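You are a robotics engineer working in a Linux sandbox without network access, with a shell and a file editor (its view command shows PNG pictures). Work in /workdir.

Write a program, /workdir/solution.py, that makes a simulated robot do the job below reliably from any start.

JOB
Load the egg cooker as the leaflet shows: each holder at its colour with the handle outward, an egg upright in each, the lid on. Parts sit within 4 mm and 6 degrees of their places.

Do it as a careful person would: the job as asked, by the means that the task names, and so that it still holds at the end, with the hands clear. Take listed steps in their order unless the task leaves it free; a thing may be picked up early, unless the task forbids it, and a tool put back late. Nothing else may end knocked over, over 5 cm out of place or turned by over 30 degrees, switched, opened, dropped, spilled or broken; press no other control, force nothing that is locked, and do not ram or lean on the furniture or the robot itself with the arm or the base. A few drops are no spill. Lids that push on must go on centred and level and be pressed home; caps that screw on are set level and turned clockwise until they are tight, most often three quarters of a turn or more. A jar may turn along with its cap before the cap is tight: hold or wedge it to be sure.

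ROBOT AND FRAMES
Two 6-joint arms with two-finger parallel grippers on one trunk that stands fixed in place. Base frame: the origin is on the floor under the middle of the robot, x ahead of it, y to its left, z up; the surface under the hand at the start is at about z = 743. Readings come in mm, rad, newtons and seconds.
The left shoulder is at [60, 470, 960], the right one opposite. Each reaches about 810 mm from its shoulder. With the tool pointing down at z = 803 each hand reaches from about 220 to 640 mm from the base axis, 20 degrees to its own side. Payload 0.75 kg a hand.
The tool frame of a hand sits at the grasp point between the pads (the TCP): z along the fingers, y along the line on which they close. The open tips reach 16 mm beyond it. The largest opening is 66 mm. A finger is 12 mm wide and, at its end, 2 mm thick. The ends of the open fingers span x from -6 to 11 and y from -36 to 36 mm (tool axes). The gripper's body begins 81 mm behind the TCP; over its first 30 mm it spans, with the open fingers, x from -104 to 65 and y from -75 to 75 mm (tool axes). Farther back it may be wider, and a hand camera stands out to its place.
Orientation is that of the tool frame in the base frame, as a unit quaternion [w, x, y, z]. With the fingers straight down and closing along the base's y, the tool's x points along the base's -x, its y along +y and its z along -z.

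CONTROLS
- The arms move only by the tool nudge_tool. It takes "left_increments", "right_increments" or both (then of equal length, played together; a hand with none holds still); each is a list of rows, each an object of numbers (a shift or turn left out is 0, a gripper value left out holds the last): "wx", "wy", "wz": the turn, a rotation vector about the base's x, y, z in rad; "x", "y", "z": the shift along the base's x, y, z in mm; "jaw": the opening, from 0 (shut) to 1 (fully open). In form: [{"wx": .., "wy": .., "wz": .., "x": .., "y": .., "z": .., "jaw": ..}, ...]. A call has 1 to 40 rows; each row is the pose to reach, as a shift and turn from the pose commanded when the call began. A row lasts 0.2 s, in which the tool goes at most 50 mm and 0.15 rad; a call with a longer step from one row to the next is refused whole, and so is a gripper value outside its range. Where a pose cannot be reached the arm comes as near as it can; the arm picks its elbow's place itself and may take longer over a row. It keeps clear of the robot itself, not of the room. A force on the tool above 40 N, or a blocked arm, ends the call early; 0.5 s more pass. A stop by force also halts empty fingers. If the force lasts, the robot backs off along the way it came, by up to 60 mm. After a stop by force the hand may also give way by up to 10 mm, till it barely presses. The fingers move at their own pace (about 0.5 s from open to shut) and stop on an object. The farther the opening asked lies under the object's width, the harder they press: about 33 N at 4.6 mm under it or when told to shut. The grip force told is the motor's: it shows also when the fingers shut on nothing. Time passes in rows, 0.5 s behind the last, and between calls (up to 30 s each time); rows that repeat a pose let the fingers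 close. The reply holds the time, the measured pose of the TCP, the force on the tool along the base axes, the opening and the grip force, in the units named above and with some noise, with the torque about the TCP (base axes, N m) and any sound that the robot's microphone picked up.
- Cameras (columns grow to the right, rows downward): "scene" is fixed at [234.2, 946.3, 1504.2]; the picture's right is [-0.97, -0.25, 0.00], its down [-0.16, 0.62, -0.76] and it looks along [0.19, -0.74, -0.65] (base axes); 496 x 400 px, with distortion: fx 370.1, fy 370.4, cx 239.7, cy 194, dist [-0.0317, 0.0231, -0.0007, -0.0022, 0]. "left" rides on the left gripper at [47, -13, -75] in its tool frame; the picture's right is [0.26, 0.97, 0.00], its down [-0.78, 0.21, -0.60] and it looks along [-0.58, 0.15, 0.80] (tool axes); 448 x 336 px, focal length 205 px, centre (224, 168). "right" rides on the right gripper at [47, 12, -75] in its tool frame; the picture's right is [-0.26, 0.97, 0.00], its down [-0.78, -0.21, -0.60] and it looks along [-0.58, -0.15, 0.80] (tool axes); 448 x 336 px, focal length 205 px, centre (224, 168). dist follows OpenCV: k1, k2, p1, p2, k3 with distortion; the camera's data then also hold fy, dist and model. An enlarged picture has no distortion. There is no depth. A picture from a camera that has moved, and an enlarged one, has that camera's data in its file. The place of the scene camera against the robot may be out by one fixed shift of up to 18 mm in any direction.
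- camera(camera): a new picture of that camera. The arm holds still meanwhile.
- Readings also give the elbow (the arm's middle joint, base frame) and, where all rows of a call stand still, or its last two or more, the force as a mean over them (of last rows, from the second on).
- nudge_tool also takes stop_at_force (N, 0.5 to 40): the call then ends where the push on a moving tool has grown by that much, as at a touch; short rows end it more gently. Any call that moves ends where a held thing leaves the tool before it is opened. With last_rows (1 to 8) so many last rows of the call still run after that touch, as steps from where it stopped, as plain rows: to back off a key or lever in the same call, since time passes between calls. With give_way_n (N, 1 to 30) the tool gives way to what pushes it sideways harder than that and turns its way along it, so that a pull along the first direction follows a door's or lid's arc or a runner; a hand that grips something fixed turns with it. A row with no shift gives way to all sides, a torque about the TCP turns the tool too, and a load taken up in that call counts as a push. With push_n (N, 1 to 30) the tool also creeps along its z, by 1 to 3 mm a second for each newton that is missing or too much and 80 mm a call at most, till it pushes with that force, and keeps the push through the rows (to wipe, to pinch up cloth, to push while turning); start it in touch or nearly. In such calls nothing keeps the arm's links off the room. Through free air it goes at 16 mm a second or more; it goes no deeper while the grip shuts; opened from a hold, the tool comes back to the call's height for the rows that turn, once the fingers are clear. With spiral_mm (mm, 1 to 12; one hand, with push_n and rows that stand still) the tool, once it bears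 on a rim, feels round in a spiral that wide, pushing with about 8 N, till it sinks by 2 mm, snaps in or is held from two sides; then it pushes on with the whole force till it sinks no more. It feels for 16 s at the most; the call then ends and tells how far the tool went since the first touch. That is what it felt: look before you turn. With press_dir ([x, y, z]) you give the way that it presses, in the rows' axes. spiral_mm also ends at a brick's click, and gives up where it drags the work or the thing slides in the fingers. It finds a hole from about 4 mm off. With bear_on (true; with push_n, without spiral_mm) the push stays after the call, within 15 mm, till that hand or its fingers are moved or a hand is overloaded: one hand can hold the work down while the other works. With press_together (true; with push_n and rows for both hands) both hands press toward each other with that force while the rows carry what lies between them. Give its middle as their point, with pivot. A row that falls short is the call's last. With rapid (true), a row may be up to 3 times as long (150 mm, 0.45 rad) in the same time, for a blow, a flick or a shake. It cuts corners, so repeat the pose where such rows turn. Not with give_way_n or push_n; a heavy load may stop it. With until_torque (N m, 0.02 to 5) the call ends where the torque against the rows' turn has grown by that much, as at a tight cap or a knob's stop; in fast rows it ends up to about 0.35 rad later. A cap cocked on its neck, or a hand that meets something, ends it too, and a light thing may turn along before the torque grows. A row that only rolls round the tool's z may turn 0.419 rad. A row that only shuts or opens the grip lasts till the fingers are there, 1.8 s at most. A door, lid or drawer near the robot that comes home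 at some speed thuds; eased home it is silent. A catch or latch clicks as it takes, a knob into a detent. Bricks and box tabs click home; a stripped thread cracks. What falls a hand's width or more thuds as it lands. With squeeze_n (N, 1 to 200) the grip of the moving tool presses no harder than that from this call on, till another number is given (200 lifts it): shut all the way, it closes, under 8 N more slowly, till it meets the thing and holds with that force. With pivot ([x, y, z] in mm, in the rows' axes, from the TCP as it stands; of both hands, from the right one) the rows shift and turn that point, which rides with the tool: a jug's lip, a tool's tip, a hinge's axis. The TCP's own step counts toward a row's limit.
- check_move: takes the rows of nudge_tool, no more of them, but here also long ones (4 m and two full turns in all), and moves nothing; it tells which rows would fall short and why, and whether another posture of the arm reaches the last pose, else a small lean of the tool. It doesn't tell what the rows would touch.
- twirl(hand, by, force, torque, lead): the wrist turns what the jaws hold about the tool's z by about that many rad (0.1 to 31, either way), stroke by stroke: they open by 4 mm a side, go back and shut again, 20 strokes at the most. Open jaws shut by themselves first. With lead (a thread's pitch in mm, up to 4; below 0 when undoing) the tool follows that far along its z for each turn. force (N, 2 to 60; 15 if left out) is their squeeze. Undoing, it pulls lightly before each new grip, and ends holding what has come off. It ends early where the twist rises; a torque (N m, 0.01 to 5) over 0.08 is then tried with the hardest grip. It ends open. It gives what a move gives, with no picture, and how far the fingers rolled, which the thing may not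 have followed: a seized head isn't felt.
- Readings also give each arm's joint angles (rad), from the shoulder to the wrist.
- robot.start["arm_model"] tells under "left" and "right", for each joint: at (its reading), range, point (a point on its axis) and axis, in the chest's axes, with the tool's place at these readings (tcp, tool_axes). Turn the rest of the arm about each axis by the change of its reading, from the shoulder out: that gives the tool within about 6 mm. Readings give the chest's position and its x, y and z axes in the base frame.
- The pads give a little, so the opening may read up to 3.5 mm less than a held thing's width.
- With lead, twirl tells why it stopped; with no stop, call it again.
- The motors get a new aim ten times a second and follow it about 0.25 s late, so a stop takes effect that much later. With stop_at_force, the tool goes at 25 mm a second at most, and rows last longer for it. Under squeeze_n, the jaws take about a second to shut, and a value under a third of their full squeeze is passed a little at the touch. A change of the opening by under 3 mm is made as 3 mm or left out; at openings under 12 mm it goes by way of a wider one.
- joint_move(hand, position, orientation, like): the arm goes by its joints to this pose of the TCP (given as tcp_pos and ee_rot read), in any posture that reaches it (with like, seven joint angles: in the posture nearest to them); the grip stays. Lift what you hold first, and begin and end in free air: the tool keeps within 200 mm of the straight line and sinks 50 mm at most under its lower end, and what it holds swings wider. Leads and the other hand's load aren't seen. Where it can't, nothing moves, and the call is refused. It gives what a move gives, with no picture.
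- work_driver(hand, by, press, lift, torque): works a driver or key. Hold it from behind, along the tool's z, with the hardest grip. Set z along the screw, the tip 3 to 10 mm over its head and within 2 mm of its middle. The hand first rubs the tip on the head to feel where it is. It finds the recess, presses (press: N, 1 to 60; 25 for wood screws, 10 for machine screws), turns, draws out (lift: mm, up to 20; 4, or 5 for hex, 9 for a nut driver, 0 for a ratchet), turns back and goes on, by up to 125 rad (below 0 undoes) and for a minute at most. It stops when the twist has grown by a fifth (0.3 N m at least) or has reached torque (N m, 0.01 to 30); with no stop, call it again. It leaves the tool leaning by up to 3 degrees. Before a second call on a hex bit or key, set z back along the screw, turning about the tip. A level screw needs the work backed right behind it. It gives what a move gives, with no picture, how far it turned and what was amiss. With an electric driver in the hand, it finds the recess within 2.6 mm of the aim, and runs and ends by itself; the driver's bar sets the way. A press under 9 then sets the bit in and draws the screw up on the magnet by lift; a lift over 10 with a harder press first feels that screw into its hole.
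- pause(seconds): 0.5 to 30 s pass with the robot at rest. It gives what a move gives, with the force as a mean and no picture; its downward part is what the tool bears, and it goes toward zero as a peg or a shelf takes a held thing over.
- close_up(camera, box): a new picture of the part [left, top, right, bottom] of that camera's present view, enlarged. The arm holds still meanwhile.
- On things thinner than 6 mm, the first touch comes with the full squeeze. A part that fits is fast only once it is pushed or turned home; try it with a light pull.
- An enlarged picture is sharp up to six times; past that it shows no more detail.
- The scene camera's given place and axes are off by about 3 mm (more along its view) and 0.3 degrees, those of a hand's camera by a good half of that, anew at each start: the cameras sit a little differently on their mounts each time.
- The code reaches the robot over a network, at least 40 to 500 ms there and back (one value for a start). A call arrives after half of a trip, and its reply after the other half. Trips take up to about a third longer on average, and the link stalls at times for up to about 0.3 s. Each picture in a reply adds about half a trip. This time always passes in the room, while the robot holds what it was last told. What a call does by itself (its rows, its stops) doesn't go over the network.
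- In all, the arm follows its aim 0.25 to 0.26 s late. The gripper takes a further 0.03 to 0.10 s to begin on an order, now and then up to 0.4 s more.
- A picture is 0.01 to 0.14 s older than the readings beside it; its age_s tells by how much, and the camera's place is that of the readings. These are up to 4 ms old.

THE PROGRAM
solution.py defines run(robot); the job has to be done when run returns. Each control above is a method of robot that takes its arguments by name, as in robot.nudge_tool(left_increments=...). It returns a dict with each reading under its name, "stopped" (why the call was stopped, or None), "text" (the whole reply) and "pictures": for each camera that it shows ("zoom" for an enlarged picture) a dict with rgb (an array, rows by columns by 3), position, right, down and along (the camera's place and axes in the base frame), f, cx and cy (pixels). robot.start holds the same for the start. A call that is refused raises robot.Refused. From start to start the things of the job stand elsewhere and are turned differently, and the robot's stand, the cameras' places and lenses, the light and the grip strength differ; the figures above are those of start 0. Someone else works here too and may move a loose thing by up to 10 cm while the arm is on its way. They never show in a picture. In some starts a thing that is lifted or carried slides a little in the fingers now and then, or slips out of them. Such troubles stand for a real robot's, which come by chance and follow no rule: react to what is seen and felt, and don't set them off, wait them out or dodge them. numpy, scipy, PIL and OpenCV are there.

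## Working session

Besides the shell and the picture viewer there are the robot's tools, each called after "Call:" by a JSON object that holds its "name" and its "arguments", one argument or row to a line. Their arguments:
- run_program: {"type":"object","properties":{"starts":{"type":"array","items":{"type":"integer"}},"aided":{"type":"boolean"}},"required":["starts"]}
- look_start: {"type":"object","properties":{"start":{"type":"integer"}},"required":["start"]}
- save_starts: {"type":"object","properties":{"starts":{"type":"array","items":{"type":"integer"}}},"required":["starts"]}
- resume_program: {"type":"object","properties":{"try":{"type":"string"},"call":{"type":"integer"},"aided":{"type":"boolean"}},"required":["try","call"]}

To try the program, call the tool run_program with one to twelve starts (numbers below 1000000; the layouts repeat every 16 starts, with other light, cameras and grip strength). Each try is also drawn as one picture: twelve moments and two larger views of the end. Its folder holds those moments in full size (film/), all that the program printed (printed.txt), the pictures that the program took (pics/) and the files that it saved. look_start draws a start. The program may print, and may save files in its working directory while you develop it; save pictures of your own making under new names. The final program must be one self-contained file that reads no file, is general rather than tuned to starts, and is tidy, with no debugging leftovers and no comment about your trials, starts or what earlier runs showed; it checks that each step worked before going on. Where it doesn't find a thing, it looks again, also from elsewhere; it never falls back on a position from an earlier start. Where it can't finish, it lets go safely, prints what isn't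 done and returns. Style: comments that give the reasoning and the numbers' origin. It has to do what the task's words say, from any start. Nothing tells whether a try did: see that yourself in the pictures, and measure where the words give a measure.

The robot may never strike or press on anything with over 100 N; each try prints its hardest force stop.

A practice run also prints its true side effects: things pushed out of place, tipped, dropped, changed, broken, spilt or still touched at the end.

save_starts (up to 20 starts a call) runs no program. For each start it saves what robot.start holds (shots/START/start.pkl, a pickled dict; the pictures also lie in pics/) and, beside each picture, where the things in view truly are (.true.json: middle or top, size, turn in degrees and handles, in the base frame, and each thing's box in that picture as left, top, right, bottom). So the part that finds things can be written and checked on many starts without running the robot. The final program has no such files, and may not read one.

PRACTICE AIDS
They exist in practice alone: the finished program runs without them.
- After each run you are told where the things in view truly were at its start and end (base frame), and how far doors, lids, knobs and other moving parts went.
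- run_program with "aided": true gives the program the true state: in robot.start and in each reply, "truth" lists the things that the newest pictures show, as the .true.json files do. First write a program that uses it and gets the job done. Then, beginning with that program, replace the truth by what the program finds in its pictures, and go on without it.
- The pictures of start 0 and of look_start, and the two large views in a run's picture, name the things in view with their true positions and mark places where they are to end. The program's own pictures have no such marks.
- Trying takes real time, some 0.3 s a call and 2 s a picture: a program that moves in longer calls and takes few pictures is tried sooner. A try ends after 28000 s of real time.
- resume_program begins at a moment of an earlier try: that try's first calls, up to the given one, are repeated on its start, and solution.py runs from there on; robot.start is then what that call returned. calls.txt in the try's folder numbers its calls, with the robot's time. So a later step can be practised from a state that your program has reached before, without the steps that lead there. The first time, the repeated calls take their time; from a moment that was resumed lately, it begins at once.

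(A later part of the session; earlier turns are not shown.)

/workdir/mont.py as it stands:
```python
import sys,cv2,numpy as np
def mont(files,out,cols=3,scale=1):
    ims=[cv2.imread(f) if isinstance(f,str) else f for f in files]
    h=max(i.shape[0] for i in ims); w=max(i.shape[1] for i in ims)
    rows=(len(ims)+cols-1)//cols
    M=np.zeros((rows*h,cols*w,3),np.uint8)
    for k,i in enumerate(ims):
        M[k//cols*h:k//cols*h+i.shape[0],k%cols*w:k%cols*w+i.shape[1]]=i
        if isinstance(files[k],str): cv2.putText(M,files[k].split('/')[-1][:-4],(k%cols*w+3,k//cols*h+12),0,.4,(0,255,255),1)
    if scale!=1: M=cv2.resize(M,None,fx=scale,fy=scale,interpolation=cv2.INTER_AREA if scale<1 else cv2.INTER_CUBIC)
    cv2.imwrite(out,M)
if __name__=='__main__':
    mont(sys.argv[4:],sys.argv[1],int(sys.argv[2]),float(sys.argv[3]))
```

Call:
{"name": "run_program", "arguments": {
  "starts": [0,2,3,4,5,6,7,8],
  "aided": true
}}

```text
start 0: the program ran to its end; ended at 447 s after 295 calls; force stops 0; side effects: none; picture: runs/022_start0/film.png
truly, at the start (base frame, mm): element guard middle [271.0, 272.0, 760.0], turned 39.0 degrees; holder grid middle [564.0, 351.0, 769.0], turned 69.0 degrees; red egg holder middle [641.0, -173.0, 800.0], turned 75.0 degrees; brown egg middle [503.0, -405.0, 777.0], turned -63.0 degrees; yellow egg holder middle [338.0, 41.0, 800.0], turned -119.0 degrees; brown egg middle [533.0, -464.0, 777.0], turned -63.0 degrees; green egg holder middle [552.0, -212.0, 800.0], turned 117.0 degrees; brown egg middle [562.0, -375.0, 777.0], turned -63.0 degrees; blue egg holder middle [464.0, -261.0, 800.0], turned -83.0 degrees; brown egg middle [592.0, -434.0, 777.0], turned -63.0 degrees; white egg holder middle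 [590.0, -53.0, 800.0], turned -50.0 degrees; brown egg middle [774.0, -271.0, 771.0], turned -164.0 degrees; black egg holder middle [364.0, -203.0, 800.0], turned 152.0 degrees; brown egg middle [700.0, -253.0, 771.0], turned -104.0 degrees; cooker lid middle [667.0, 592.0, 759.0], turned -176.0 degrees
truly, at the end (base frame, mm): element guard middle [484.0, 92.0, 790.0], turned -87.0 degrees; holder grid middle [485.0, 93.0, 811.0], turned -87.0 degrees; red egg holder middle [641.0, -173.0, 800.0], turned 75.0 degrees; brown egg middle [503.0, -405.0, 777.0], turned -63.0 degrees; yellow egg holder middle [338.0, 41.0, 800.0], turned -119.0 degrees; brown egg middle [533.0, -464.0, 777.0], turned -63.0 degrees; green egg holder middle [552.0, -212.0, 800.0], turned 117.0 degrees; brown egg middle [562.0, -375.0, 777.0], turned -63.0 degrees; blue egg holder middle [464.0, -261.0, 800.0], turned -83.0 degrees; brown egg middle [592.0, -434.0, 777.0], turned -63.0 degrees; white egg holder middle [590.0, -53.0, 800.0], turned -50.0 degrees; brown egg middle [774.0, -271.0, 771.0], turned -164.0 degrees; black egg holder middle [532.0, 26.0, 842.0], turned -87.0 degrees; brown egg middle [700.0, -253.0, 771.0], turned -104.0 degrees; cooker lid middle [667.0, 592.0, 759.0], turned -176.0 degrees
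Trying again: the white holder is no longer where it was
Trying again: there is no way to bring the white holder to its place
Trying again: there is no way to bring the white holder to its place
Trying again: there is no way to bring the white holder to its place
Not done: gave up

start 2: the program crashed; ended at 186 s after 108 calls; force stops 0; side effects: none; picture: runs/022_start2/film.png
truly, at the start (base frame, mm): element guard middle [362.0, 441.0, 761.0], turned 1.0 degrees; holder grid middle [782.0, 425.0, 770.0], turned -94.0 degrees; red egg holder middle [611.0, -190.0, 801.0], turned 75.0 degrees; brown egg middle [520.0, -278.0, 778.0], turned -94.0 degrees; yellow egg holder middle [397.0, 9.0, 801.0], turned 114.0 degrees; brown egg middle [515.0, -343.0, 778.0], turned -94.0 degrees; green egg holder middle [621.0, -104.0, 801.0], turned 97.0 degrees; brown egg middle [586.0, -282.0, 778.0], turned -94.0 degrees; blue egg holder middle [426.0, -223.0, 801.0], turned -109.0 degrees; brown egg middle [581.0, -348.0, 778.0], turned -94.0 degrees; white egg holder middle [494.0, -35.0, 801.0], turned -95.0 degrees; brown egg middle [773.0, -265.0, 772.0], turned -6.0 degrees; black egg holder middle [474.0, -136.0, 801.0], turned -48.0 degrees; brown egg middle [778.0, -331.0, 772.0], turned 101.0 degrees; cooker lid middle [741.0, 623.0, 760.0], turned 7.0 degrees
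truly, at the end (base frame, mm): element guard middle [553.0, 142.0, 791.0], turned 88.0 degrees; holder grid middle [782.0, 425.0, 770.0], turned -94.0 degrees; red egg holder middle [611.0, -190.0, 801.0], turned 75.0 degrees; brown egg middle [520.0, -278.0, 778.0], turned -94.0 degrees; yellow egg holder middle [397.0, 9.0, 801.0], turned 114.0 degrees; brown egg middle [515.0, -343.0, 778.0], turned -94.0 degrees; green egg holder middle [621.0, -104.0, 801.0], turned 97.0 degrees; brown egg middle [586.0, -282.0, 778.0], turned -94.0 degrees; blue egg holder middle [426.0, -223.0, 801.0], turned -109.0 degrees; brown egg middle [581.0, -348.0, 778.0], turned -94.0 degrees; white egg holder middle [494.0, -35.0, 801.0], turned -95.0 degrees; brown egg middle [773.0, -265.0, 772.0], turned -6.0 degrees; black egg holder middle [474.0, -136.0, 801.0], turned -48.0 degrees; brown egg middle [778.0, -331.0, 772.0], turned 101.0 degrees; cooker lid middle [741.0, 623.0, 760.0], turned 7.0 degrees; leaflet middle [809.0, 40.0, 876.0], turned -86.0 degrees
Traceback (most recent call last):
  File "solution.py", line 1614, in run
    job.load()
    ~~~~~~~~^^
  File "solution.py", line 1595, in load
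    self.bring(part, self.place_for(*step))
    ~~~~~~~~~~^^^^^^^^^^^^^^^^^^^^^^^^^^^^^
  File "solution.py", line 1534, in bring
    self.pick(arm, thing, start, grasp, turn)
    ~~~~~~~~~^^^^^^^^^^^^^^^^^^^^^^^^^^^^^^^^
  File "solution.py", line 1422, in pick
    self.travel(arm, arm.joints_for(way()[-1]), width + start.gap)
    ~~~~~~~~~~~^^^^^^^^^^^^^^^^^^^^^^^^^^^^^^^^^^^^^^^^^^^^^^^^^^^
  File "solution.py", line 1403, in travel
    arm.follow(self.planner.route(arm, joints), 25 if arm.held else 38, opening)
    ~~~~~~~~~~^^^^^^^^^^^^^^^^^^^^^^^^^^^^^^^^^^^^^^^^^^^^^^^^^^^^^^^^^^^^^^^^^^
  File "solution.py", line 1006, in follow
    self.send(part, opening)
    ~~~~~~~~~^^^^^^^^^^^^^^^
  File "solution.py", line 983, in send
    self.read(self.robot.nudge_tool(**{f"{self.side}_increments": rows}, **options))
              ~~~~~~~~~~~~~~~~~~~~~^^^^^^^^^^^^^^^^^^^^^^^^^^^^^^^^^^^^^^^^^^^^^^^^
Refused: row 24 steps farther than a row can; nothing moved

start 3: the program ran to its end; ended at 1470 s after 801 calls; force stops 0; side effects: none; picture: runs/022_start3/film.png
truly, at the start (base frame, mm): element guard middle [311.0, 236.0, 755.0], turned -110.0 degrees; holder grid middle [552.0, 350.0, 764.0], turned -111.0 degrees; red egg holder middle [637.0, -292.0, 795.0], turned 96.0 degrees; brown egg middle [582.0, -388.0, 773.0], turned -79.0 degrees; yellow egg holder middle [371.0, -92.0, 795.0], turned -179.0 degrees; brown egg middle [412.0, -437.0, 767.0], turned -95.0 degrees; green egg holder middle [621.0, -183.0, 795.0], turned 77.0 degrees; brown egg middle [647.0, -375.0, 773.0], turned -79.0 degrees; blue egg holder middle [352.0, -182.0, 795.0], turned 152.0 degrees; brown egg middle [660.0, -439.0, 773.0], turned -79.0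 degrees; white egg holder middle [626.0, -94.0, 795.0], turned -170.0 degrees; brown egg middle [712.0, -362.0, 773.0], turned -79.0 degrees; black egg holder middle [479.0, -151.0, 795.0], turned -163.0 degrees; brown egg middle [725.0, -426.0, 773.0], turned -79.0 degrees; cooker lid middle [593.0, 563.0, 754.0], turned 13.0 degrees
truly, at the end (base frame, mm): element guard middle [517.0, 63.0, 785.0], turned -82.0 degrees; holder grid middle [517.0, 63.0, 806.0], turned 98.0 degrees; red egg holder middle [464.0, 127.0, 837.0], turned 98.0 degrees; brown egg middle [556.0, 68.0, 814.0], turned -98.0 degrees; yellow egg holder middle [474.0, 58.0, 837.0], turned 98.0 degrees; brown egg middle [566.0, -2.0, 814.0], turned 47.0 degrees; green egg holder middle [483.0, -12.0, 837.0], turned 98.0 degrees; brown egg middle [545.0, 138.0, 814.0], turned -29.0 degrees; blue egg holder middle [550.0, 139.0, 837.0], turned -82.0 degrees; brown egg middle [659.0, -439.0, 773.0], turned -78.0 degrees; white egg holder middle [560.0, 68.0, 837.0], turned -83.0 degrees; brown egg middle [710.0, -361.0, 773.0], turned -78.0 degrees; black egg holder middle [571.0, -2.0, 837.0], turned -82.0 degrees; brown egg middle [724.0, -426.0, 773.0], turned -78.0 degrees; cooker lid middle [593.0, 563.0, 754.0], turned 13.0 degrees
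Trying again: there is no way to bring the egg to its place
Trying again: there is no way to bring the egg to its place
Trying again: there is no way to bring the egg to its place
Trying again: there is no way to bring the egg to its place
Not done: gave up

start 4: the program ran to its end; ended at 2059 s after 1261 calls; force stops 0; side effects: none; picture: runs/022_start4/film.png
truly, at the start (base frame, mm): element guard middle [458.0, 383.0, 760.0], turned 16.0 degrees; holder grid middle [691.0, 413.0, 769.0], turned -70.0 degrees; red egg holder middle [629.0, -208.0, 800.0], turned 98.0 degrees; brown egg middle [534.0, -316.0, 777.0], turned -82.0 degrees; yellow egg holder middle [391.0, -81.0, 800.0], turned 145.0 degrees; brown egg middle [643.0, -453.0, 771.0], turned 69.0 degrees; green egg holder middle [521.0, -107.0, 800.0], turned -54.0 degrees; brown egg middle [599.0, -306.0, 777.0], turned -82.0 degrees; blue egg holder middle [506.0, -233.0, 800.0], turned 120.0 degrees; brown egg middle [609.0, -372.0, 777.0], turned -82.0 degrees; white egg holder middle [626.0, -65.0, 800.0], turned -84.0 degrees; brown egg middle [665.0, -297.0, 777.0], turned -82.0 degrees; black egg holder middle [389.0, -190.0, 800.0], turned 78.0 degrees; brown egg middle [783.0, -377.0, 771.0], turned -17.0 degrees; cooker lid middle [454.0, 615.0, 759.0], turned 30.0 degrees; egg board middle [604.0, -339.0, 753.0], turned -82.0 degrees
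truly, at the end (base frame, mm): element guard middle [519.0, 104.0, 790.0], turned -79.0 degrees; holder grid middle [520.0, 105.0, 811.0], turned -79.0 degrees; red egg holder middle [465.0, 165.0, 842.0], turned 100.0 degrees; brown egg middle [571.0, 42.0, 819.0], turned -102.0 degrees; yellow egg holder middle [477.0, 97.0, 842.0], turned 100.0 degrees; brown egg middle [496.0, 29.0, 819.0], turned 80.0 degrees; green egg holder middle [492.0, 29.0, 842.0], turned 100.0 degrees; brown egg middle [546.0, 180.0, 819.0], turned -22.0 degrees; blue egg holder middle [551.0, 181.0, 842.0], turned -80.0 degrees; brown egg middle [558.0, 112.0, 819.0], turned -63.0 degrees; white egg holder middle [563.0, 112.0, 842.0], turned -80.0 degrees; brown egg middle [482.0, 98.0, 819.0], turned -109.0 degrees; black egg holder middle [576.0, 43.0, 842.0], turned -79.0 degrees; brown egg middle [469.0, 166.0, 819.0], turned -45.0 degrees; cooker lid middle [519.0, 104.0, 863.0], turned 101.0 degrees
Trying again: the blue holder does not go down into its place
Trying again: the right arm stopped: stopped in row 5 (right hand): the held thing left the tool; the commanded pose is now the measured one
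Trying again: the right arm stopped: stopped in row 5 (right hand): the held thing left the tool; the commanded pose is now the measured one
END offset [6.2 0.4 6.1] guard:0.9/0 grid:0.5/0 holder:1.7/0,1.2/0,1.2/0,2.2/0,1.0/0,1.5/0 egg:1.6/2,0.5/3,1.3/1,1.0/1,1.1/2,0.9/3 lid:1.6/0

start 5: the program ran to its end; ended at 226 s after 202 calls; force stops 0; side effects: none; picture: runs/022_start5/film.png
truly, at the start (base frame, mm): element guard middle [394.0, 415.0, 761.0], turned 84.0 degrees; holder grid middle [784.0, 405.0, 770.0], turned 21.0 degrees; red egg holder middle [563.0, -200.0, 801.0], turned 80.0 degrees; brown egg middle [369.0, -207.0, 772.0], turned -80.0 degrees; yellow egg holder middle [385.0, -75.0, 801.0], turned 104.0 degrees; brown egg middle [444.0, -275.0, 772.0], turned 35.0 degrees; green egg holder middle [616.0, -109.0, 801.0], turned -19.0 degrees; brown egg middle [627.0, -308.0, 778.0], turned -75.0 degrees; blue egg holder middle [459.0, -187.0, 801.0], turned 5.0 degrees; brown egg middle [644.0, -372.0, 778.0], turned -75.0 degrees; white egg holder middle [616.0, -24.0, 801.0], turned 88.0 degrees; brown egg middle [690.0, -291.0, 778.0], turned -75.0 degrees; black egg holder middle [350.0, 42.0, 801.0], turned -58.0 degrees; brown egg middle [708.0, -354.0, 778.0], turned -75.0 degrees; cooker lid middle [676.0, 653.0, 760.0], turned -5.0 degrees
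truly, at the end (base frame, mm): element guard middle [513.0, 144.0, 791.0], turned -91.0 degrees; holder grid middle [784.0, 405.0, 770.0], turned 21.0 degrees; red egg holder middle [563.0, -200.0, 801.0], turned 80.0 degrees; brown egg middle [369.0, -207.0, 772.0], turned -80.0 degrees; yellow egg holder middle [385.0, -75.0, 801.0], turned 104.0 degrees; brown egg middle [444.0, -275.0, 772.0], turned 35.0 degrees; green egg holder middle [616.0, -109.0, 801.0], turned -19.0 degrees; brown egg middle [627.0, -308.0, 778.0], turned -75.0 degrees; blue egg holder middle [459.0, -187.0, 801.0], turned 5.0 degrees; brown egg middle [644.0, -372.0, 778.0], turned -75.0 degrees; white egg holder middle [616.0, -24.0, 801.0], turned 88.0 degrees; brown egg middle [690.0, -291.0, 778.0], turned -75.0 degrees; black egg holder middle [350.0, 42.0, 801.0], turned -58.0 degrees; brown egg middle [708.0, -354.0, 778.0], turned -75.0 degrees; cooker lid middle [676.0, 653.0, 760.0], turned -5.0 degrees
Trying again: there is no way to bring the holder grid to its place
Trying again: there is no way to bring the holder grid to its place
Trying again: there is no way to bring the holder grid to its place
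Trying again: there is no way to bring the holder grid to its place
Not done: gave up

start 6: the program crashed; ended at 368 s after 266 calls; force stops 0; side effects: eg holder black is still touched; picture: runs/022_start6/film.png
truly, at the start (base frame, mm): element guard middle [458.0, 400.0, 748.0], turned -114.0 degrees; holder grid middle [747.0, 425.0, 757.0], turned -158.0 degrees; red egg holder middle [595.0, -194.0, 788.0], turned 101.0 degrees; brown egg middle [547.0, -299.0, 766.0], turned -84.0 degrees; yellow egg holder middle [364.0, 39.0, 788.0], turned -138.0 degrees; brown egg middle [470.0, -420.0, 760.0], turned 153.0 degrees; green egg holder middle [585.0, -119.0, 788.0], turned 94.0 degrees; brown egg middle [613.0, -291.0, 766.0], turned -84.0 degrees; blue egg holder middle [450.0, -252.0, 788.0], turned -92.0 degrees; brown egg middle [631.0, -436.0, 760.0], turned 13.0 degrees; white egg holder middle [617.0, -37.0, 788.0], turned 124.0 degrees; brown egg middle [678.0, -284.0, 766.0], turned -84.0 degrees; black egg holder middle [399.0, -98.0, 788.0], turned -96.0 degrees; brown egg middle [774.0, -363.0, 760.0], turned -60.0 degrees; cooker lid middle [408.0, 620.0, 747.0], turned 0.0 degrees
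truly, at the end (base frame, mm): element guard middle [516.0, 128.0, 778.0], turned 95.0 degrees; holder grid middle [515.0, 129.0, 800.0], turned 95.0 degrees; red egg holder middle [595.0, -194.0, 788.0], turned 101.0 degrees; brown egg middle [547.0, -299.0, 766.0], turned -84.0 degrees; yellow egg holder middle [364.0, 39.0, 788.0], turned -138.0 degrees; brown egg middle [470.0, -420.0, 760.0], turned 153.0 degrees; green egg holder middle [585.0, -119.0, 788.0], turned 94.0 degrees; brown egg middle [613.0, -291.0, 766.0], turned -84.0 degrees; blue egg holder middle [450.0, -252.0, 788.0], turned -92.0 degrees; brown egg middle [631.0, -436.0, 760.0], turned 13.0 degrees; white egg holder middle [617.0, -37.0, 788.0], turned 124.0 degrees; brown egg middle [678.0, -284.0, 766.0], turned -84.0 degrees; black egg holder middle [559.0, 65.0, 915.0], turned -85.0 degrees; brown egg middle [774.0, -363.0, 760.0], turned -60.0 degrees; cooker lid middle [408.0, 620.0, 747.0], turned 0.0 degrees; leaflet middle [793.0, -1.0, 864.0], turned -77.0 degrees
Trying again: the black holder does not go down into its place
Traceback (most recent call last):
  File "solution.py", line 1614, in run
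    job.load()
    ~~~~~~~~^^
  File "solution.py", line 1595, in load
    self.bring(part, self.place_for(*step))
    ~~~~~~~~~~^^^^^^^^^^^^^^^^^^^^^^^^^^^^^
  File "solution.py", line 1535, in bring
    self.put(arm, target)
    ~~~~~~~~^^^^^^^^^^^^^
  File "solution.py", line 1473, in put
    arm.follow(arm.joints_for(self.planner.way_up(arm, tool(), place)[:0:-1]), 12)
    ~~~~~~~~~~^^^^^^^^^^^^^^^^^^^^^^^^^^^^^^^^^^^^^^^^^^^^^^^^^^^^^^^^^^^^^^^^^^^^
  File "solution.py", line 1006, in follow
    self.send(part, opening)
    ~~~~~~~~~^^^^^^^^^^^^^^^
  File "solution.py", line 983, in send
    self.read(self.robot.nudge_tool(**{f"{self.side}_increments": rows}, **options))
              ~~~~~~~~~~~~~~~~~~~~~^^^^^^^^^^^^^^^^^^^^^^^^^^^^^^^^^^^^^^^^^^^^^^^^
Refused: row 12 steps farther than a row can; nothing moved

start 7: the program ran to its end; ended at 251 s after 227 calls; force stops 0; side effects: none; picture: runs/022_start7/film.png
truly, at the start (base frame, mm): element guard middle [427.0, 406.0, 763.0], turned 128.0 degrees; holder grid middle [809.0, 417.0, 772.0], turned -91.0 degrees; red egg holder middle [658.0, -187.0, 803.0], turned 68.0 degrees; brown egg middle [569.0, -268.0, 781.0], turned -93.0 degrees; yellow egg holder middle [459.0, -51.0, 803.0], turned 20.0 degrees; brown egg middle [522.0, -435.0, 775.0], turned 171.0 degrees; green egg holder middle [566.0, -24.0, 803.0], turned 85.0 degrees; brown egg middle [635.0, -271.0, 781.0], turned -93.0 degrees; blue egg holder middle [400.0, -134.0, 803.0], turned 173.0 degrees; brown egg middle [591.0, -424.0, 775.0], turned -124.0 degrees; white egg holder middle [749.0, 3.0, 803.0], turned -74.0 degrees; brown egg middle [701.0, -275.0, 781.0], turned -93.0 degrees; black egg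 holder middle [547.0, -119.0, 803.0], turned -117.0 degrees; brown egg middle [779.0, -264.0, 775.0], turned 15.0 degrees; cooker lid middle [571.0, 667.0, 762.0], turned 51.0 degrees
truly, at the end (base frame, mm): element guard middle [595.0, 153.0, 793.0], turned 87.0 degrees; holder grid middle [809.0, 417.0, 772.0], turned -91.0 degrees; red egg holder middle [658.0, -187.0, 803.0], turned 68.0 degrees; brown egg middle [569.0, -268.0, 781.0], turned -93.0 degrees; yellow egg holder middle [459.0, -51.0, 803.0], turned 20.0 degrees; brown egg middle [522.0, -435.0, 775.0], turned 171.0 degrees; green egg holder middle [566.0, -24.0, 803.0], turned 85.0 degrees; brown egg middle [635.0, -271.0, 781.0], turned -93.0 degrees; blue egg holder middle [400.0, -134.0, 803.0], turned 173.0 degrees; brown egg middle [591.0, -424.0, 775.0], turned -124.0 degrees; white egg holder middle [749.0, 3.0, 803.0], turned -74.0 degrees; brown egg middle [701.0, -275.0, 781.0], turned -93.0 degrees; black egg holder middle [547.0, -119.0, 803.0], turned -117.0 degrees; brown egg middle [779.0, -264.0, 775.0], turned 15.0 degrees; cooker lid middle [571.0, 667.0, 762.0], turned 51.0 degrees
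Trying again: there is no way to bring the holder grid to its place
Trying again: there is no way to bring the holder grid to its place
Trying again: there is no way to bring the holder grid to its place
Trying again: there is no way to bring the holder grid to its place
Not done: gave up

start 8: the program ran to its end; ended at 1617 s after 1079 calls; force stops 0; side effects: none; picture: runs/022_start8/film.png
truly, at the start (base frame, mm): element guard middle [408.0, 433.0, 754.0], turned 0.0 degrees; holder grid middle [718.0, 465.0, 763.0], turned -81.0 degrees; red egg holder middle [581.0, -133.0, 794.0], turned 87.0 degrees; brown egg middle [426.0, -305.0, 765.0], turned -30.0 degrees; yellow egg holder middle [365.0, 98.0, 794.0], turned -80.0 degrees; brown egg middle [515.0, -285.0, 771.0], turned -92.0 degrees; green egg holder middle [463.0, 5.0, 794.0], turned 61.0 degrees; brown egg middle [584.0, -222.0, 771.0], turned -92.0 degrees; blue egg holder middle [327.0, -136.0, 794.0], turned 71.0 degrees; brown egg middle [469.0, -403.0, 765.0], turned 1.0 degrees; white egg holder middle [571.0, 0.0, 794.0], turned -59.0 degrees; brown egg middle [649.0, -224.0, 771.0], turned -92.0 degrees; black egg holder middle [417.0, -100.0, 794.0], turned -96.0 degrees; brown egg middle [647.0, -290.0, 771.0], turned -92.0 degrees; cooker lid middle [517.0, 665.0, 753.0], turned -6.0 degrees; egg board middle [582.0, -255.0, 747.0], turned -92.0 degrees
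truly, at the end (base frame, mm): element guard middle [512.0, 204.0, 784.0], turned -91.0 degrees; holder grid middle [514.0, 203.0, 805.0], turned -91.0 degrees; red egg holder middle [470.0, 274.0, 836.0], turned 89.0 degrees; brown egg middle [551.0, 133.0, 813.0], turned -85.0 degrees; yellow egg holder middle [472.0, 202.0, 836.0], turned 89.0 degrees; brown egg middle [553.0, 273.0, 813.0], turned 85.0 degrees; green egg holder middle [469.0, 134.0, 836.0], turned 89.0 degrees; brown egg middle [474.0, 134.0, 813.0], turned 113.0 degrees; blue egg holder middle [558.0, 273.0, 836.0], turned -91.0 degrees; brown egg middle [552.0, 203.0, 813.0], turned 179.0 degrees; white egg holder middle [556.0, 203.0, 836.0], turned -91.0 degrees; brown egg middle [475.0, 274.0, 813.0], turned -125.0 degrees; black egg holder middle [555.0, 133.0, 836.0], turned -91.0 degrees; brown egg middle [476.0, 202.0, 813.0], turned 92.0 degrees; cooker lid middle [514.0, 203.0, 857.0], turned -91.0 degrees
Trying again: the egg does not go down into its place
END offset [ 0.9  0.1 -2. ] guard:1.3/0 grid:1.0/0 holder:0.8/0,1.1/0,0.5/0,1.3/0,3.7/0,0.3/0 egg:0.5/1,0.4/0,0.5/1,1.2/1,2.8/2,0.3/1 lid:1.2/0
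```

```bash
cd /workdir; for s in 0; do echo == $s; sed -n '/saved 3/,$p' runs/022_start$s/log.txt | grep -v "scene" | cut -c1-170 | head -24; grep "found\|cooker \[" runs/022_start$s/log.txt | cut -c1-120 | grep -v egg; done
```

```text
== 0
saved 3 t = 388.9
[389] plan white holder take [1.8 inf] leave [0.2 inf] -> left 3.6 goal tilt 44 w 18.0 up in tool [-39.7   0.  -41.3]
   fit#68 left white holder: q=0.31 hits=19 step=[-0.2 -1.6 -2.5] [ 0.  -0.   0.1] s=10
   fit#69 left white holder: q=0.38 hits=20 step=[  0.9 -17.2  -0.7] [0.  0.  0.6] s=9
[396] forget white holder [661.9 805.7 741.6]
[396] TROUBLE the white holder is no longer where it was
[404] found white holder [ 741.3 -697.7  768.3] 90
[404] no way [inf inf] [0.2 inf]
[404] TROUBLE there is no way to bring the white holder to its place
[404] no way [inf inf] [0.2 inf]
[404] TROUBLE there is no way to bring the white holder to its place
[404] no way [inf inf] [0.2 inf]
[404] TROUBLE there is no way to bring the white holder to its place
[18] found cooker [485.3  84.2 800.4] 0
[18] found leaflet [827.6 114.5 874.6] 0
[18] found element guard [269.8 265.5 762.5] 0
[18] found holder grid [563.3 346.  770.8] 0
[18] found lid [665.7 586.3 761.4] 0
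[18] found black holder [ 365.2 -211.4  802.5] 0
[18] found blue holder [ 467.  -268.5  802.5] 0
[18] found yellow holder [338.4  32.4 802.4] 0
[18] found green holder [ 553.9 -218.7  802.4] 0
[18] found red holder [ 642.2 -179.2  802.3] 0
[200] found white holder [667.1 806.4 798.8] 0
[200] cooker [487.1  91.7 741.5] -87.01519627105729 {(70, 1): ['black', 'black', 'black', 'black', 'black', 'black', 'bl
[404] found white holder [ 741.3 -697.7  768.3] 90
```

```bash
cd /workdir && grep -B14 -A12 "TROUBLE the right" runs/022_start4/log.txt | grep -v "scene [a-df-z]\|scene el" | cut -c1-175
```

```text
[702] hover [-0.7 -0.1  4.6 -0.   0.1 -0.1]
[703] down 0 [-0.1  0.8  1.1  0.1  0.  -0.1] [5.7, -1.2, 7.5]
[704] press 2.5 [ 0.2  1.3  0.7  0.2 -0.1 -0. ] [5.5, -1.3, 9.4]
[704] before release 
   fit#112 left blue holder: q=0.95 hits=100 step=[-0.3 -0.5  0.6] [-0.1 -0.4 -0.4] s=0
[711] left True [-0.4  0.9  1.1  0.2 -0.5 -0.4] est [545.6 181.8 837. ] tilt 0.7 truth [([550.0, 182.0, 842.0], 0, -80.0)]
saved 5 t = 710.9
[711] plan green holder take [0.6 0.3] leave [0.1 0.4] -> right 3.2 [290.   15.  738.6] tilt 10 w 18.0 up in tool [ -9.7   0.  -56.5]
   fit#113 right green holder: q=0.86 hits=91 step=[-0.  -0.  -0.3] [ 0.   0.1 -0. ] s=0
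   fit#114 right green holder: q=0.85 hits=100 step=[ 0.  -0.1  0.2] [-0.   0.   0.1] s=0
   fit#115 right green holder: q=0.88 hits=98 step=[0.  0.1 0.1] [-0.  0.  0.] s=0
[732] at grasp [ 0.   0.8 -1.  -0.1  0.1 -0.2]
[735] closed 17.1 [ 1.8  0.1 -0.1 -0.   0.6 -0.1] 
      send right t=737.3 rows=18 tcp=[535.4 -94.2 896.2] F=[2.6, 1.2, 0.5] w=0.0 g=15.0 ['stopped in row 5 (right hand): the held thing left the tool; the commanded pose is no
[737] TROUBLE the right arm stopped: stopped in row 5 (right hand): the held thing left the tool; the commanded pose is now the measured one
[740] forget green holder [ 511.6 -110.6  783.8]
   fit#119 scene egg board: q=0.98 hits=152 step=[-0.1 -0.   0.1] [-0.  -0.  -0.1] s=0
   fit#120 scene egg: q=0.94 hits=60 step=[-2.3 -3.9  6.9] [-0.  0.  0.] s=1
   fit#121 scene egg: q=0.88 hits=56 step=[-1.5 -2.3  3.4] [-0.   0.  -0.4] s=0
   fit#122 scene egg: q=0.92 hits=59 step=[-1.3 -3.9  5.7] [-0.   0.  -0.8] s=1
   fit#123 scene egg: q=0.78 hits=50 step=[-1.4 -2.5  4.1] [-0.  0.  1.] s=0
   fit#124 scene egg: q=0.91 hits=50 step=[-1.4 -1.9  3. ] [-0.  -0.   0.3] s=0
   fit#125 scene egg: q=0.88 hits=56 step=[-1.3 -2.7  4.4] [-0.   0.   0.2] s=1
[753] found green holder [ 524.8 -101.2  795.6] 0
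[753] plan green holder take [0.6 0.3] leave [0.1 0.4] -> right 3.2 [290.   15.  738.6] tilt 10 w 18.0 up in tool [ -9.7   0.  -56.5]
   fit#132 right green holder: q=0.89 hits=99 step=[ 0.4 -0.6 -0.1] [ 0.   0.1 -0. ] s=2
   fit#133 right green holder: q=1.00 hits=114 step=[-0.5  0.2  0.2] [-0.1 -0.   0. ] s=2
   fit#134 right green holder: q=0.86 hits=96 step=[-0.   0.   0.1] [-0.  -0.   0.1] s=0
[796] at grasp [ 0.1  0.1 -1.1  0.1  0.2  0.1]
[799] closed 17.1 [-0.9  0.2 -1.9  0.1 -0.   0.1] 
      send right t=801.2 rows=18 tcp=[544.4 -87.3 902.7] F=[-6.7, -4.6, -1.8] w=0.0 g=15.7 ['stopped in row 5 (right hand): the held thing left the tool; the commanded pose is
[801] TROUBLE the right arm stopped: stopped in row 5 (right hand): the held thing left the tool; the commanded pose is now the measured one
[804] forget green holder [ 520.3 -103.4  794.3]
   fit#138 scene egg board: q=0.98 hits=152 step=[-0. -0.  0.] [-0.   0.  -0.1] s=0
   fit#139 scene egg: q=0.92 hits=59 step=[-2.1 -3.6  6.4] [-0.  0. -0.] s=1
   fit#140 scene egg: q=0.88 hits=56 step=[-1.6 -2.5  3.8] [-0.   0.  -0.3] s=0
   fit#141 scene egg: q=0.91 hits=58 step=[-1.2 -3.7  5.3] [-0.   0.  -0.4] s=0
   fit#142 scene egg: q=0.89 hits=51 step=[-1.1 -2.1  3.4] [-0.   0.   0.6] s=0
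   fit#143 scene egg: q=0.93 hits=51 step=[-1.6 -2.1  3.4] [-0.  -0.   0.1] s=0
   fit#144 scene egg: q=0.86 hits=55 step=[-1.3 -2.7  4.3] [-0.  0.  0.] s=0
```

```bash
cd /workdir && sed -n '1,/saved 1/p' runs/022_start4/log.txt | grep -v "found egg\|scene egg:\|hover\|down" | cut -c1-150; grep -A6 "plan green" runs/022_start4/log.txt | grep "plan\|closed" | cut -c1-150
```

```text
   fit#1 scene cooker: q=0.92 hits=387 step=[ 6.1 -3.1  6.7] [-0.1  0.2 -0. ] s=1
[18] found cooker [513.1 104.5 799.7] 0
   fit#2 scene leaflet: q=0.77 hits=123 step=[ 0.9 -1.4  1.9] [0.1 0.4 0. ] s=5
[18] found leaflet [776.2  69.4 873.3] 0
   fit#3 scene element guard: q=0.98 hits=313 step=[-1.  -1.9  1.8] [-0.   0.1 -0. ] s=1
[18] found element guard [451.1 376.6 760.8] 0
   fit#4 scene holder grid: q=0.87 hits=292 step=[ 3.5 -2.9 -3.7] [ 0.4  0.  -0. ] s=6
[18] found holder grid [686.8 408.6 770.5] 0
   fit#5 scene lid: q=0.95 hits=189 step=[-2.4 -3.   2.8] [ 0.4 -0.1  0. ] s=6
[18] found lid [449.3 608.3 759.6] 0
   fit#6 scene egg board: q=0.79 hits=158 step=[-0.4  0.4  0.8] [-0.2  0.2  0. ] s=1
   fit#13 scene green holder: q=0.93 hits=130 step=[ 0.6 -0.9  1.1] [ 0.1 -0.   0.1] s=0
[18] found green holder [ 517.6 -111.5  801.3] 0
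   fit#14 scene white holder: q=0.89 hits=125 step=[-0.6  0.3 -0.8] [0.1 0.1 0. ] s=0
[18] found white holder [622.6 -69.1 801.1] 0
   fit#15 scene yellow holder: q=0.90 hits=128 step=[-1.5  3.6  4.5] [-0.1 -0.   0.1] s=1
[18] found yellow holder [386.4 -85.5 801.1] 0
   fit#16 scene blue holder: q=0.90 hits=115 step=[-2.   2.3  4. ] [ 0.  -0.1  0.1] s=1
[18] found blue holder [ 502.  -237.2  801.2] 0
   fit#17 scene red holder: q=0.86 hits=117 step=[-0.7  0.3  1. ] [ 0.1 -0.   0.1] s=0
[18] found red holder [ 625.3 -212.2  801.2] 0
   fit#18 scene black holder: q=0.78 hits=111 step=[-0.9  0.1  1.1] [-0.1  0.   0. ] s=0
[18] found black holder [ 386.  -194.6  801.2] 0
   fit#19 right cooker: q=0.96 hits=403 step=[-1.2 -0.1  0.7] [-0.1  0.1  0. ] s=3
   fit#20 right cooker: q=0.93 hits=252 step=[ 0.2  0.1 -0.8] [-0.   0.   0.1] s=1
   fit#21 right cooker: q=0.95 hits=389 step=[ 0.2  1.  -1. ] [-0.1 -0.   0. ] s=4
   fit#22 right cooker: q=0.96 hits=323 step=[ 0.1 -0.2 -0.5] [0.1 0.1 0. ] s=2
   fit#23 right cooker: q=0.96 hits=385 step=[-0.3  0.3 -0.4] [-0.1  0.1  0. ] s=1
   fit#24 left cooker: q=0.84 hits=303 step=[-1.1 -1.4 -0.8] [ 1.8 -0.4  0.1] s=52
   fit#25 left cooker: q=0.91 hits=296 step=[-1.6 -0.3 -0.3] [-0.5 -0.4 -0.1] s=15
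   fit#26 left cooker: q=0.89 hits=347 step=[-0.  -0.2  0.1] [ 0.1 -0.1 -0. ] s=1
   fit#27 left cooker: q=0.77 hits=272 step=[-3.6  0.7 -3.3] [-0.2 -1.   0.1] s=98
   fit#28 left cooker: q=0.91 hits=370 step=[-1.8 -0.2 -2. ] [-0.4 -0.6 -0.1] s=30
[156] cooker [517.7 102.6 738. ] -78.74326648718414 {(70, 1): ['black', 'black', 'black', 'black', 'black', 'black'], (0, 1): ['white', 'white', 'whit
saved 0 t = 155.8
[156] plan element guard take [ 0. inf] leave [ 0. inf] -> left 0.0 goal tilt 0 w 4.0 up in tool [ -0.    0.  -57.3]
   fit#29 left element guard: q=0.98 hits=194 step=[ 0.1  2.8 -0.5] [-0.1 -0.1 -0.3] s=26
   fit#30 left element guard: q=0.96 hits=157 step=[-0.3  0.4  0.8] [-0.1  0.1 -0.1] s=4
   fit#31 left element guard: q=0.95 hits=145 step=[-0.7  0.6  0.2] [-0.1  0.  -0.1] s=8
[168] at grasp [ 0.3  0.4 -0.4 -0.1 -0.1  0. ]
[170] closed 3.6 [ 0.9  1.   0.4 -0.3  0.1  0.1] 
   fit#32 left element guard: q=0.95 hits=97 step=[-0.5 -0.5 -0.5] [-0.5 -0.2  0.1] s=1
[174] in hand True 3.6 [ 0.5 -0.4  0.  -0.8 -0.3  0.2] 
[174] put costs 0.0
   fit#33 left element guard: q=0.99 hits=102 step=[-0. -0. -0.] [ 0.2 -0.   0.1] s=0
[179] in hand True 3.6 [ 0.5 -0.3  0.1 -0.6 -0.3  0.2] 
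   fit#34 left element guard: q=0.98 hits=100 step=[-0. -0. -0.] [ 0. -0.  0.] s=0
[181] in hand True 3.6 [ 0.5 -0.3  0.1 -0.5 -0.3  0.2] 
   fit#35 left element guard: q=0.99 hits=101 step=[ 0.  0. -0.] [0.1 0.  0.1] s=0
[192] in hand True 3.6 [ 0.7 -0.2  0.1 -0.5 -0.2  0.3] 
[202] press 2.5 [-0.4 -0.1  0.8  0.  -0.  -0.1] [0.1, 0.5, 6.9]
[202] before release 
   fit#36 left element guard: q=0.98 hits=158 step=[ 0.4 -1.   0.2] [-0.4  0.   0.1] s=0
[208] left True [ 0.  -0.9  1.  -0.3 -0.   0. ] est [513.6 104.1 788. ] tilt 0.5 truth [([519.0, 104.0, 790.0], 0, -79.0)]
saved 1 t = 208.5
[711] plan green holder take [0.6 0.3] leave [0.1 0.4] -> right 3.2 [290.   15.  738.6] tilt 10 w 18.0 up in tool [ -9.7   0.  -56.5]
[735] closed 17.1 [ 1.8  0.1 -0.1 -0.   0.6 -0.1] 
[753] plan green holder take [0.6 0.3] leave [0.1 0.4] -> right 3.2 [290.   15.  738.6] tilt 10 w 18.0 up in tool [ -9.7   0.  -56.5]
[799] closed 17.1 [-0.9  0.2 -1.9  0.1 -0.   0.1] 
[817] plan green holder take [0.6 0.3] leave [0.1 0.4] -> right 3.3 [290.   15.  738.6] tilt 15 w 18.0 up in tool [-14.5   0.  -55.4]
[861] closed 17.1 [-1.   0.2 -1.9  0.2 -0.  -0. ] 
[886] plan green holder take [0. 0.] leave [0.1 0.4] -> left 0.1 goal tilt 15 w 12.0 up in tool [ 14.5   0.  -55.4]
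[917] closed 11.1 [ 0.  -1.1 -1.1  0.5 -0.2  0.9] 
```

```bash
cd /workdir && for s in 0 2 3 4 5 6 7 8; do echo -n "$s: "; grep "\(left\|right\) cooker" runs/022_start$s/log.txt | head -12| sed 's/.*s=//' | tr '\n' ' '; echo -n " | "; grep "left True" runs/022_start$s/log.txt | head -2 | sed 's/.*est//' | tr '\n' ' '; echo; done; ls runs/022_start4/pics | sed -n '34,64p' | tr '\n' ' '; cat runs/022_start4/pics/$(ls runs/022_start4/pics | grep left.json | sed -n 2p); ls dev
```

```text
0: 5 3 2 3 2 1 3 1 2 0  |  [486.4  92.1 788.5] tilt 0.2 truth [([484.0, 92.0, 790.0], 0, -87.0)]  [486.9  91.3 808.7] tilt 0.3 truth [([484.0, 91.0, 811.0], 0, -87.0)] 
2: 4 4 2 2 1 10 3 4 3 1  |  [554.1 137.8 791.7] tilt 0.2 truth [([553.0, 142.0, 791.0], 0, 88.0)] 
3: 2 5 3 2 12 30 4 1 10 2  |  [517.9  64.5 785.4] tilt 0.2 truth [([517.0, 63.0, 785.0], 0, -82.0)]  [517.6  65.1 805.6] tilt 0.2 truth [([516.0, 64.0, 806.0], 0, 98.0)] 
4: 3 1 4 2 1 52 15 1 98 30  |  [513.6 104.1 788. ] tilt 0.5 truth [([519.0, 104.0, 790.0], 0, -79.0)]  [515.2 104.6 807.3] tilt 0.6 truth [([519.0, 104.0, 811.0], 0, -79.0)] 
5: 4 1 4 2 1 1 2 73 2 2  |  [521.  141.7 791.8] tilt 0.2 truth [([513.0, 144.0, 791.0], 0, -91.0)] 
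6: 2 2 2 1 1 5 3 5 1 4  |  [517.5 132.6 779.4] tilt 0.2 truth [([516.0, 128.0, 778.0], 0, 95.0)]  [517.4 132.3 799. ] tilt 0.3 truth [([517.0, 128.0, 800.0], 0, 95.0)] 
7: 3 2 0 0 1 60 3 6 6 8  |  [603.3 146.9 795.5] tilt 0.0 truth [([595.0, 153.0, 793.0], 0, 87.0)] 
8: 2 1 0 1 1 1 1 1 3 1  |  [511.2 203.5 785.6] tilt 0.5 truth [([511.0, 204.0, 784.0], 0, -91.0)]  [510.3 203.3 808.1] tilt 3.8 truth [([511.0, 204.0, 805.0], 0, -91.0)] 
023_zoom.png 024_zoom.json 024_zoom.png 025_zoom.json 025_zoom.png 026_zoom.json 026_zoom.png 027_zoom.json 027_zoom.png 032_right.json 032_right.png 036_right.json 036_right.png 041_right.json 041_right.png 043_right.json 043_right.png 048_right.json 048_right.png 054_left.json 054_left.png 058_left.json 058_left.png 063_left.json 063_left.png 067_left.json 067_left.png 070_left.json 070_left.png 072_left.json 072_left.png {"position": [413.9, 276.5, 1241.3], "right": [0.3078, 0.8931, -0.3281], "down": [0.7877, -0.0458, 0.6143], "along": [0.5336, -0.4475, -0.7177], "f": 205.1, "cx": 224.0, "cy": 168.0, "age_s": 0.022}base0.py
base1.py
cal.pkl
ed.py
f1.py
f2.py
hand.py
lib.py
m1.py
m2.py
m3.py
m4.py
m5.py
m6.py
m7.py
mkresume.py
off1.py
off2.py
off3.py
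off4.py
off5.py
off6.py
t_mosaic.py
t_opt.py
u.py
vis0.py
```

```bash
cd /workdir && grep "left cooker" runs/022_start{5,7,3}/log.txt | cut -c11-150; python3 mont.py v/a.png 2 0.85 runs/022_start4/fit02{4,7}.jpg runs/022_start5/fit026.jpg runs/022_start7/fit023.jpg
```

```text
tart5/log.txt:   fit#24 left cooker: q=0.93 hits=365 step=[0.2 0.1 0.1] [-0.1  0.1 -0. ] s=1
tart5/log.txt:   fit#25 left cooker: q=0.96 hits=302 step=[ 0.5 -0.5 -0.6] [0.  0.1 0. ] s=2
tart5/log.txt:   fit#26 left cooker: q=0.93 hits=296 step=[-2.8 -0.6  3.4] [ 0.4 -0.5 -0.2] s=73
tart5/log.txt:   fit#27 left cooker: q=0.89 hits=265 step=[ 0.4 -0.4 -0.3] [ 0.1  0.1 -0.1] s=2
tart5/log.txt:   fit#28 left cooker: q=0.92 hits=327 step=[ 0.6 -0.3 -0.1] [0.  0.1 0.1] s=2
tart7/log.txt:   fit#23 left cooker: q=0.93 hits=253 step=[4.  0.3 0.8] [-0.2  0.1  0.5] s=60
tart7/log.txt:   fit#24 left cooker: q=0.96 hits=339 step=[ 0.5 -0.1 -1. ] [-0. -0.  0.] s=3
tart7/log.txt:   fit#25 left cooker: q=0.93 hits=244 step=[ 0.5 -0.9  0.1] [0.1 0.2 0.2] s=6
tart7/log.txt:   fit#26 left cooker: q=0.95 hits=399 step=[0.6 0.5 0.5] [-0.2  0.1  0.1] s=6
tart7/log.txt:   fit#27 left cooker: q=0.96 hits=398 step=[0.1 1.  0.2] [-0.3 -0.   0.1] s=8
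tart3/log.txt:   fit#24 left cooker: q=0.94 hits=229 step=[ 1.9  3.5 -7.1] [ 0.3 -1.1 -0.6] s=30
tart3/log.txt:   fit#25 left cooker: q=0.93 hits=301 step=[-0.1  0.7 -1.3] [-0.2 -0.1 -0.1] s=4
tart3/log.txt:   fit#26 left cooker: q=0.87 hits=348 step=[ 0.2 -0.2 -0.2] [ 0.1 -0.  -0. ] s=1
tart3/log.txt:   fit#27 left cooker: q=0.90 hits=356 step=[ 0.3  0.6 -1.7] [-0.3  0.1 -0. ] s=10
tart3/log.txt:   fit#28 left cooker: q=0.97 hits=292 step=[-0.3  0.3  0.1] [-0.2  0.  -0. ] s=2
```

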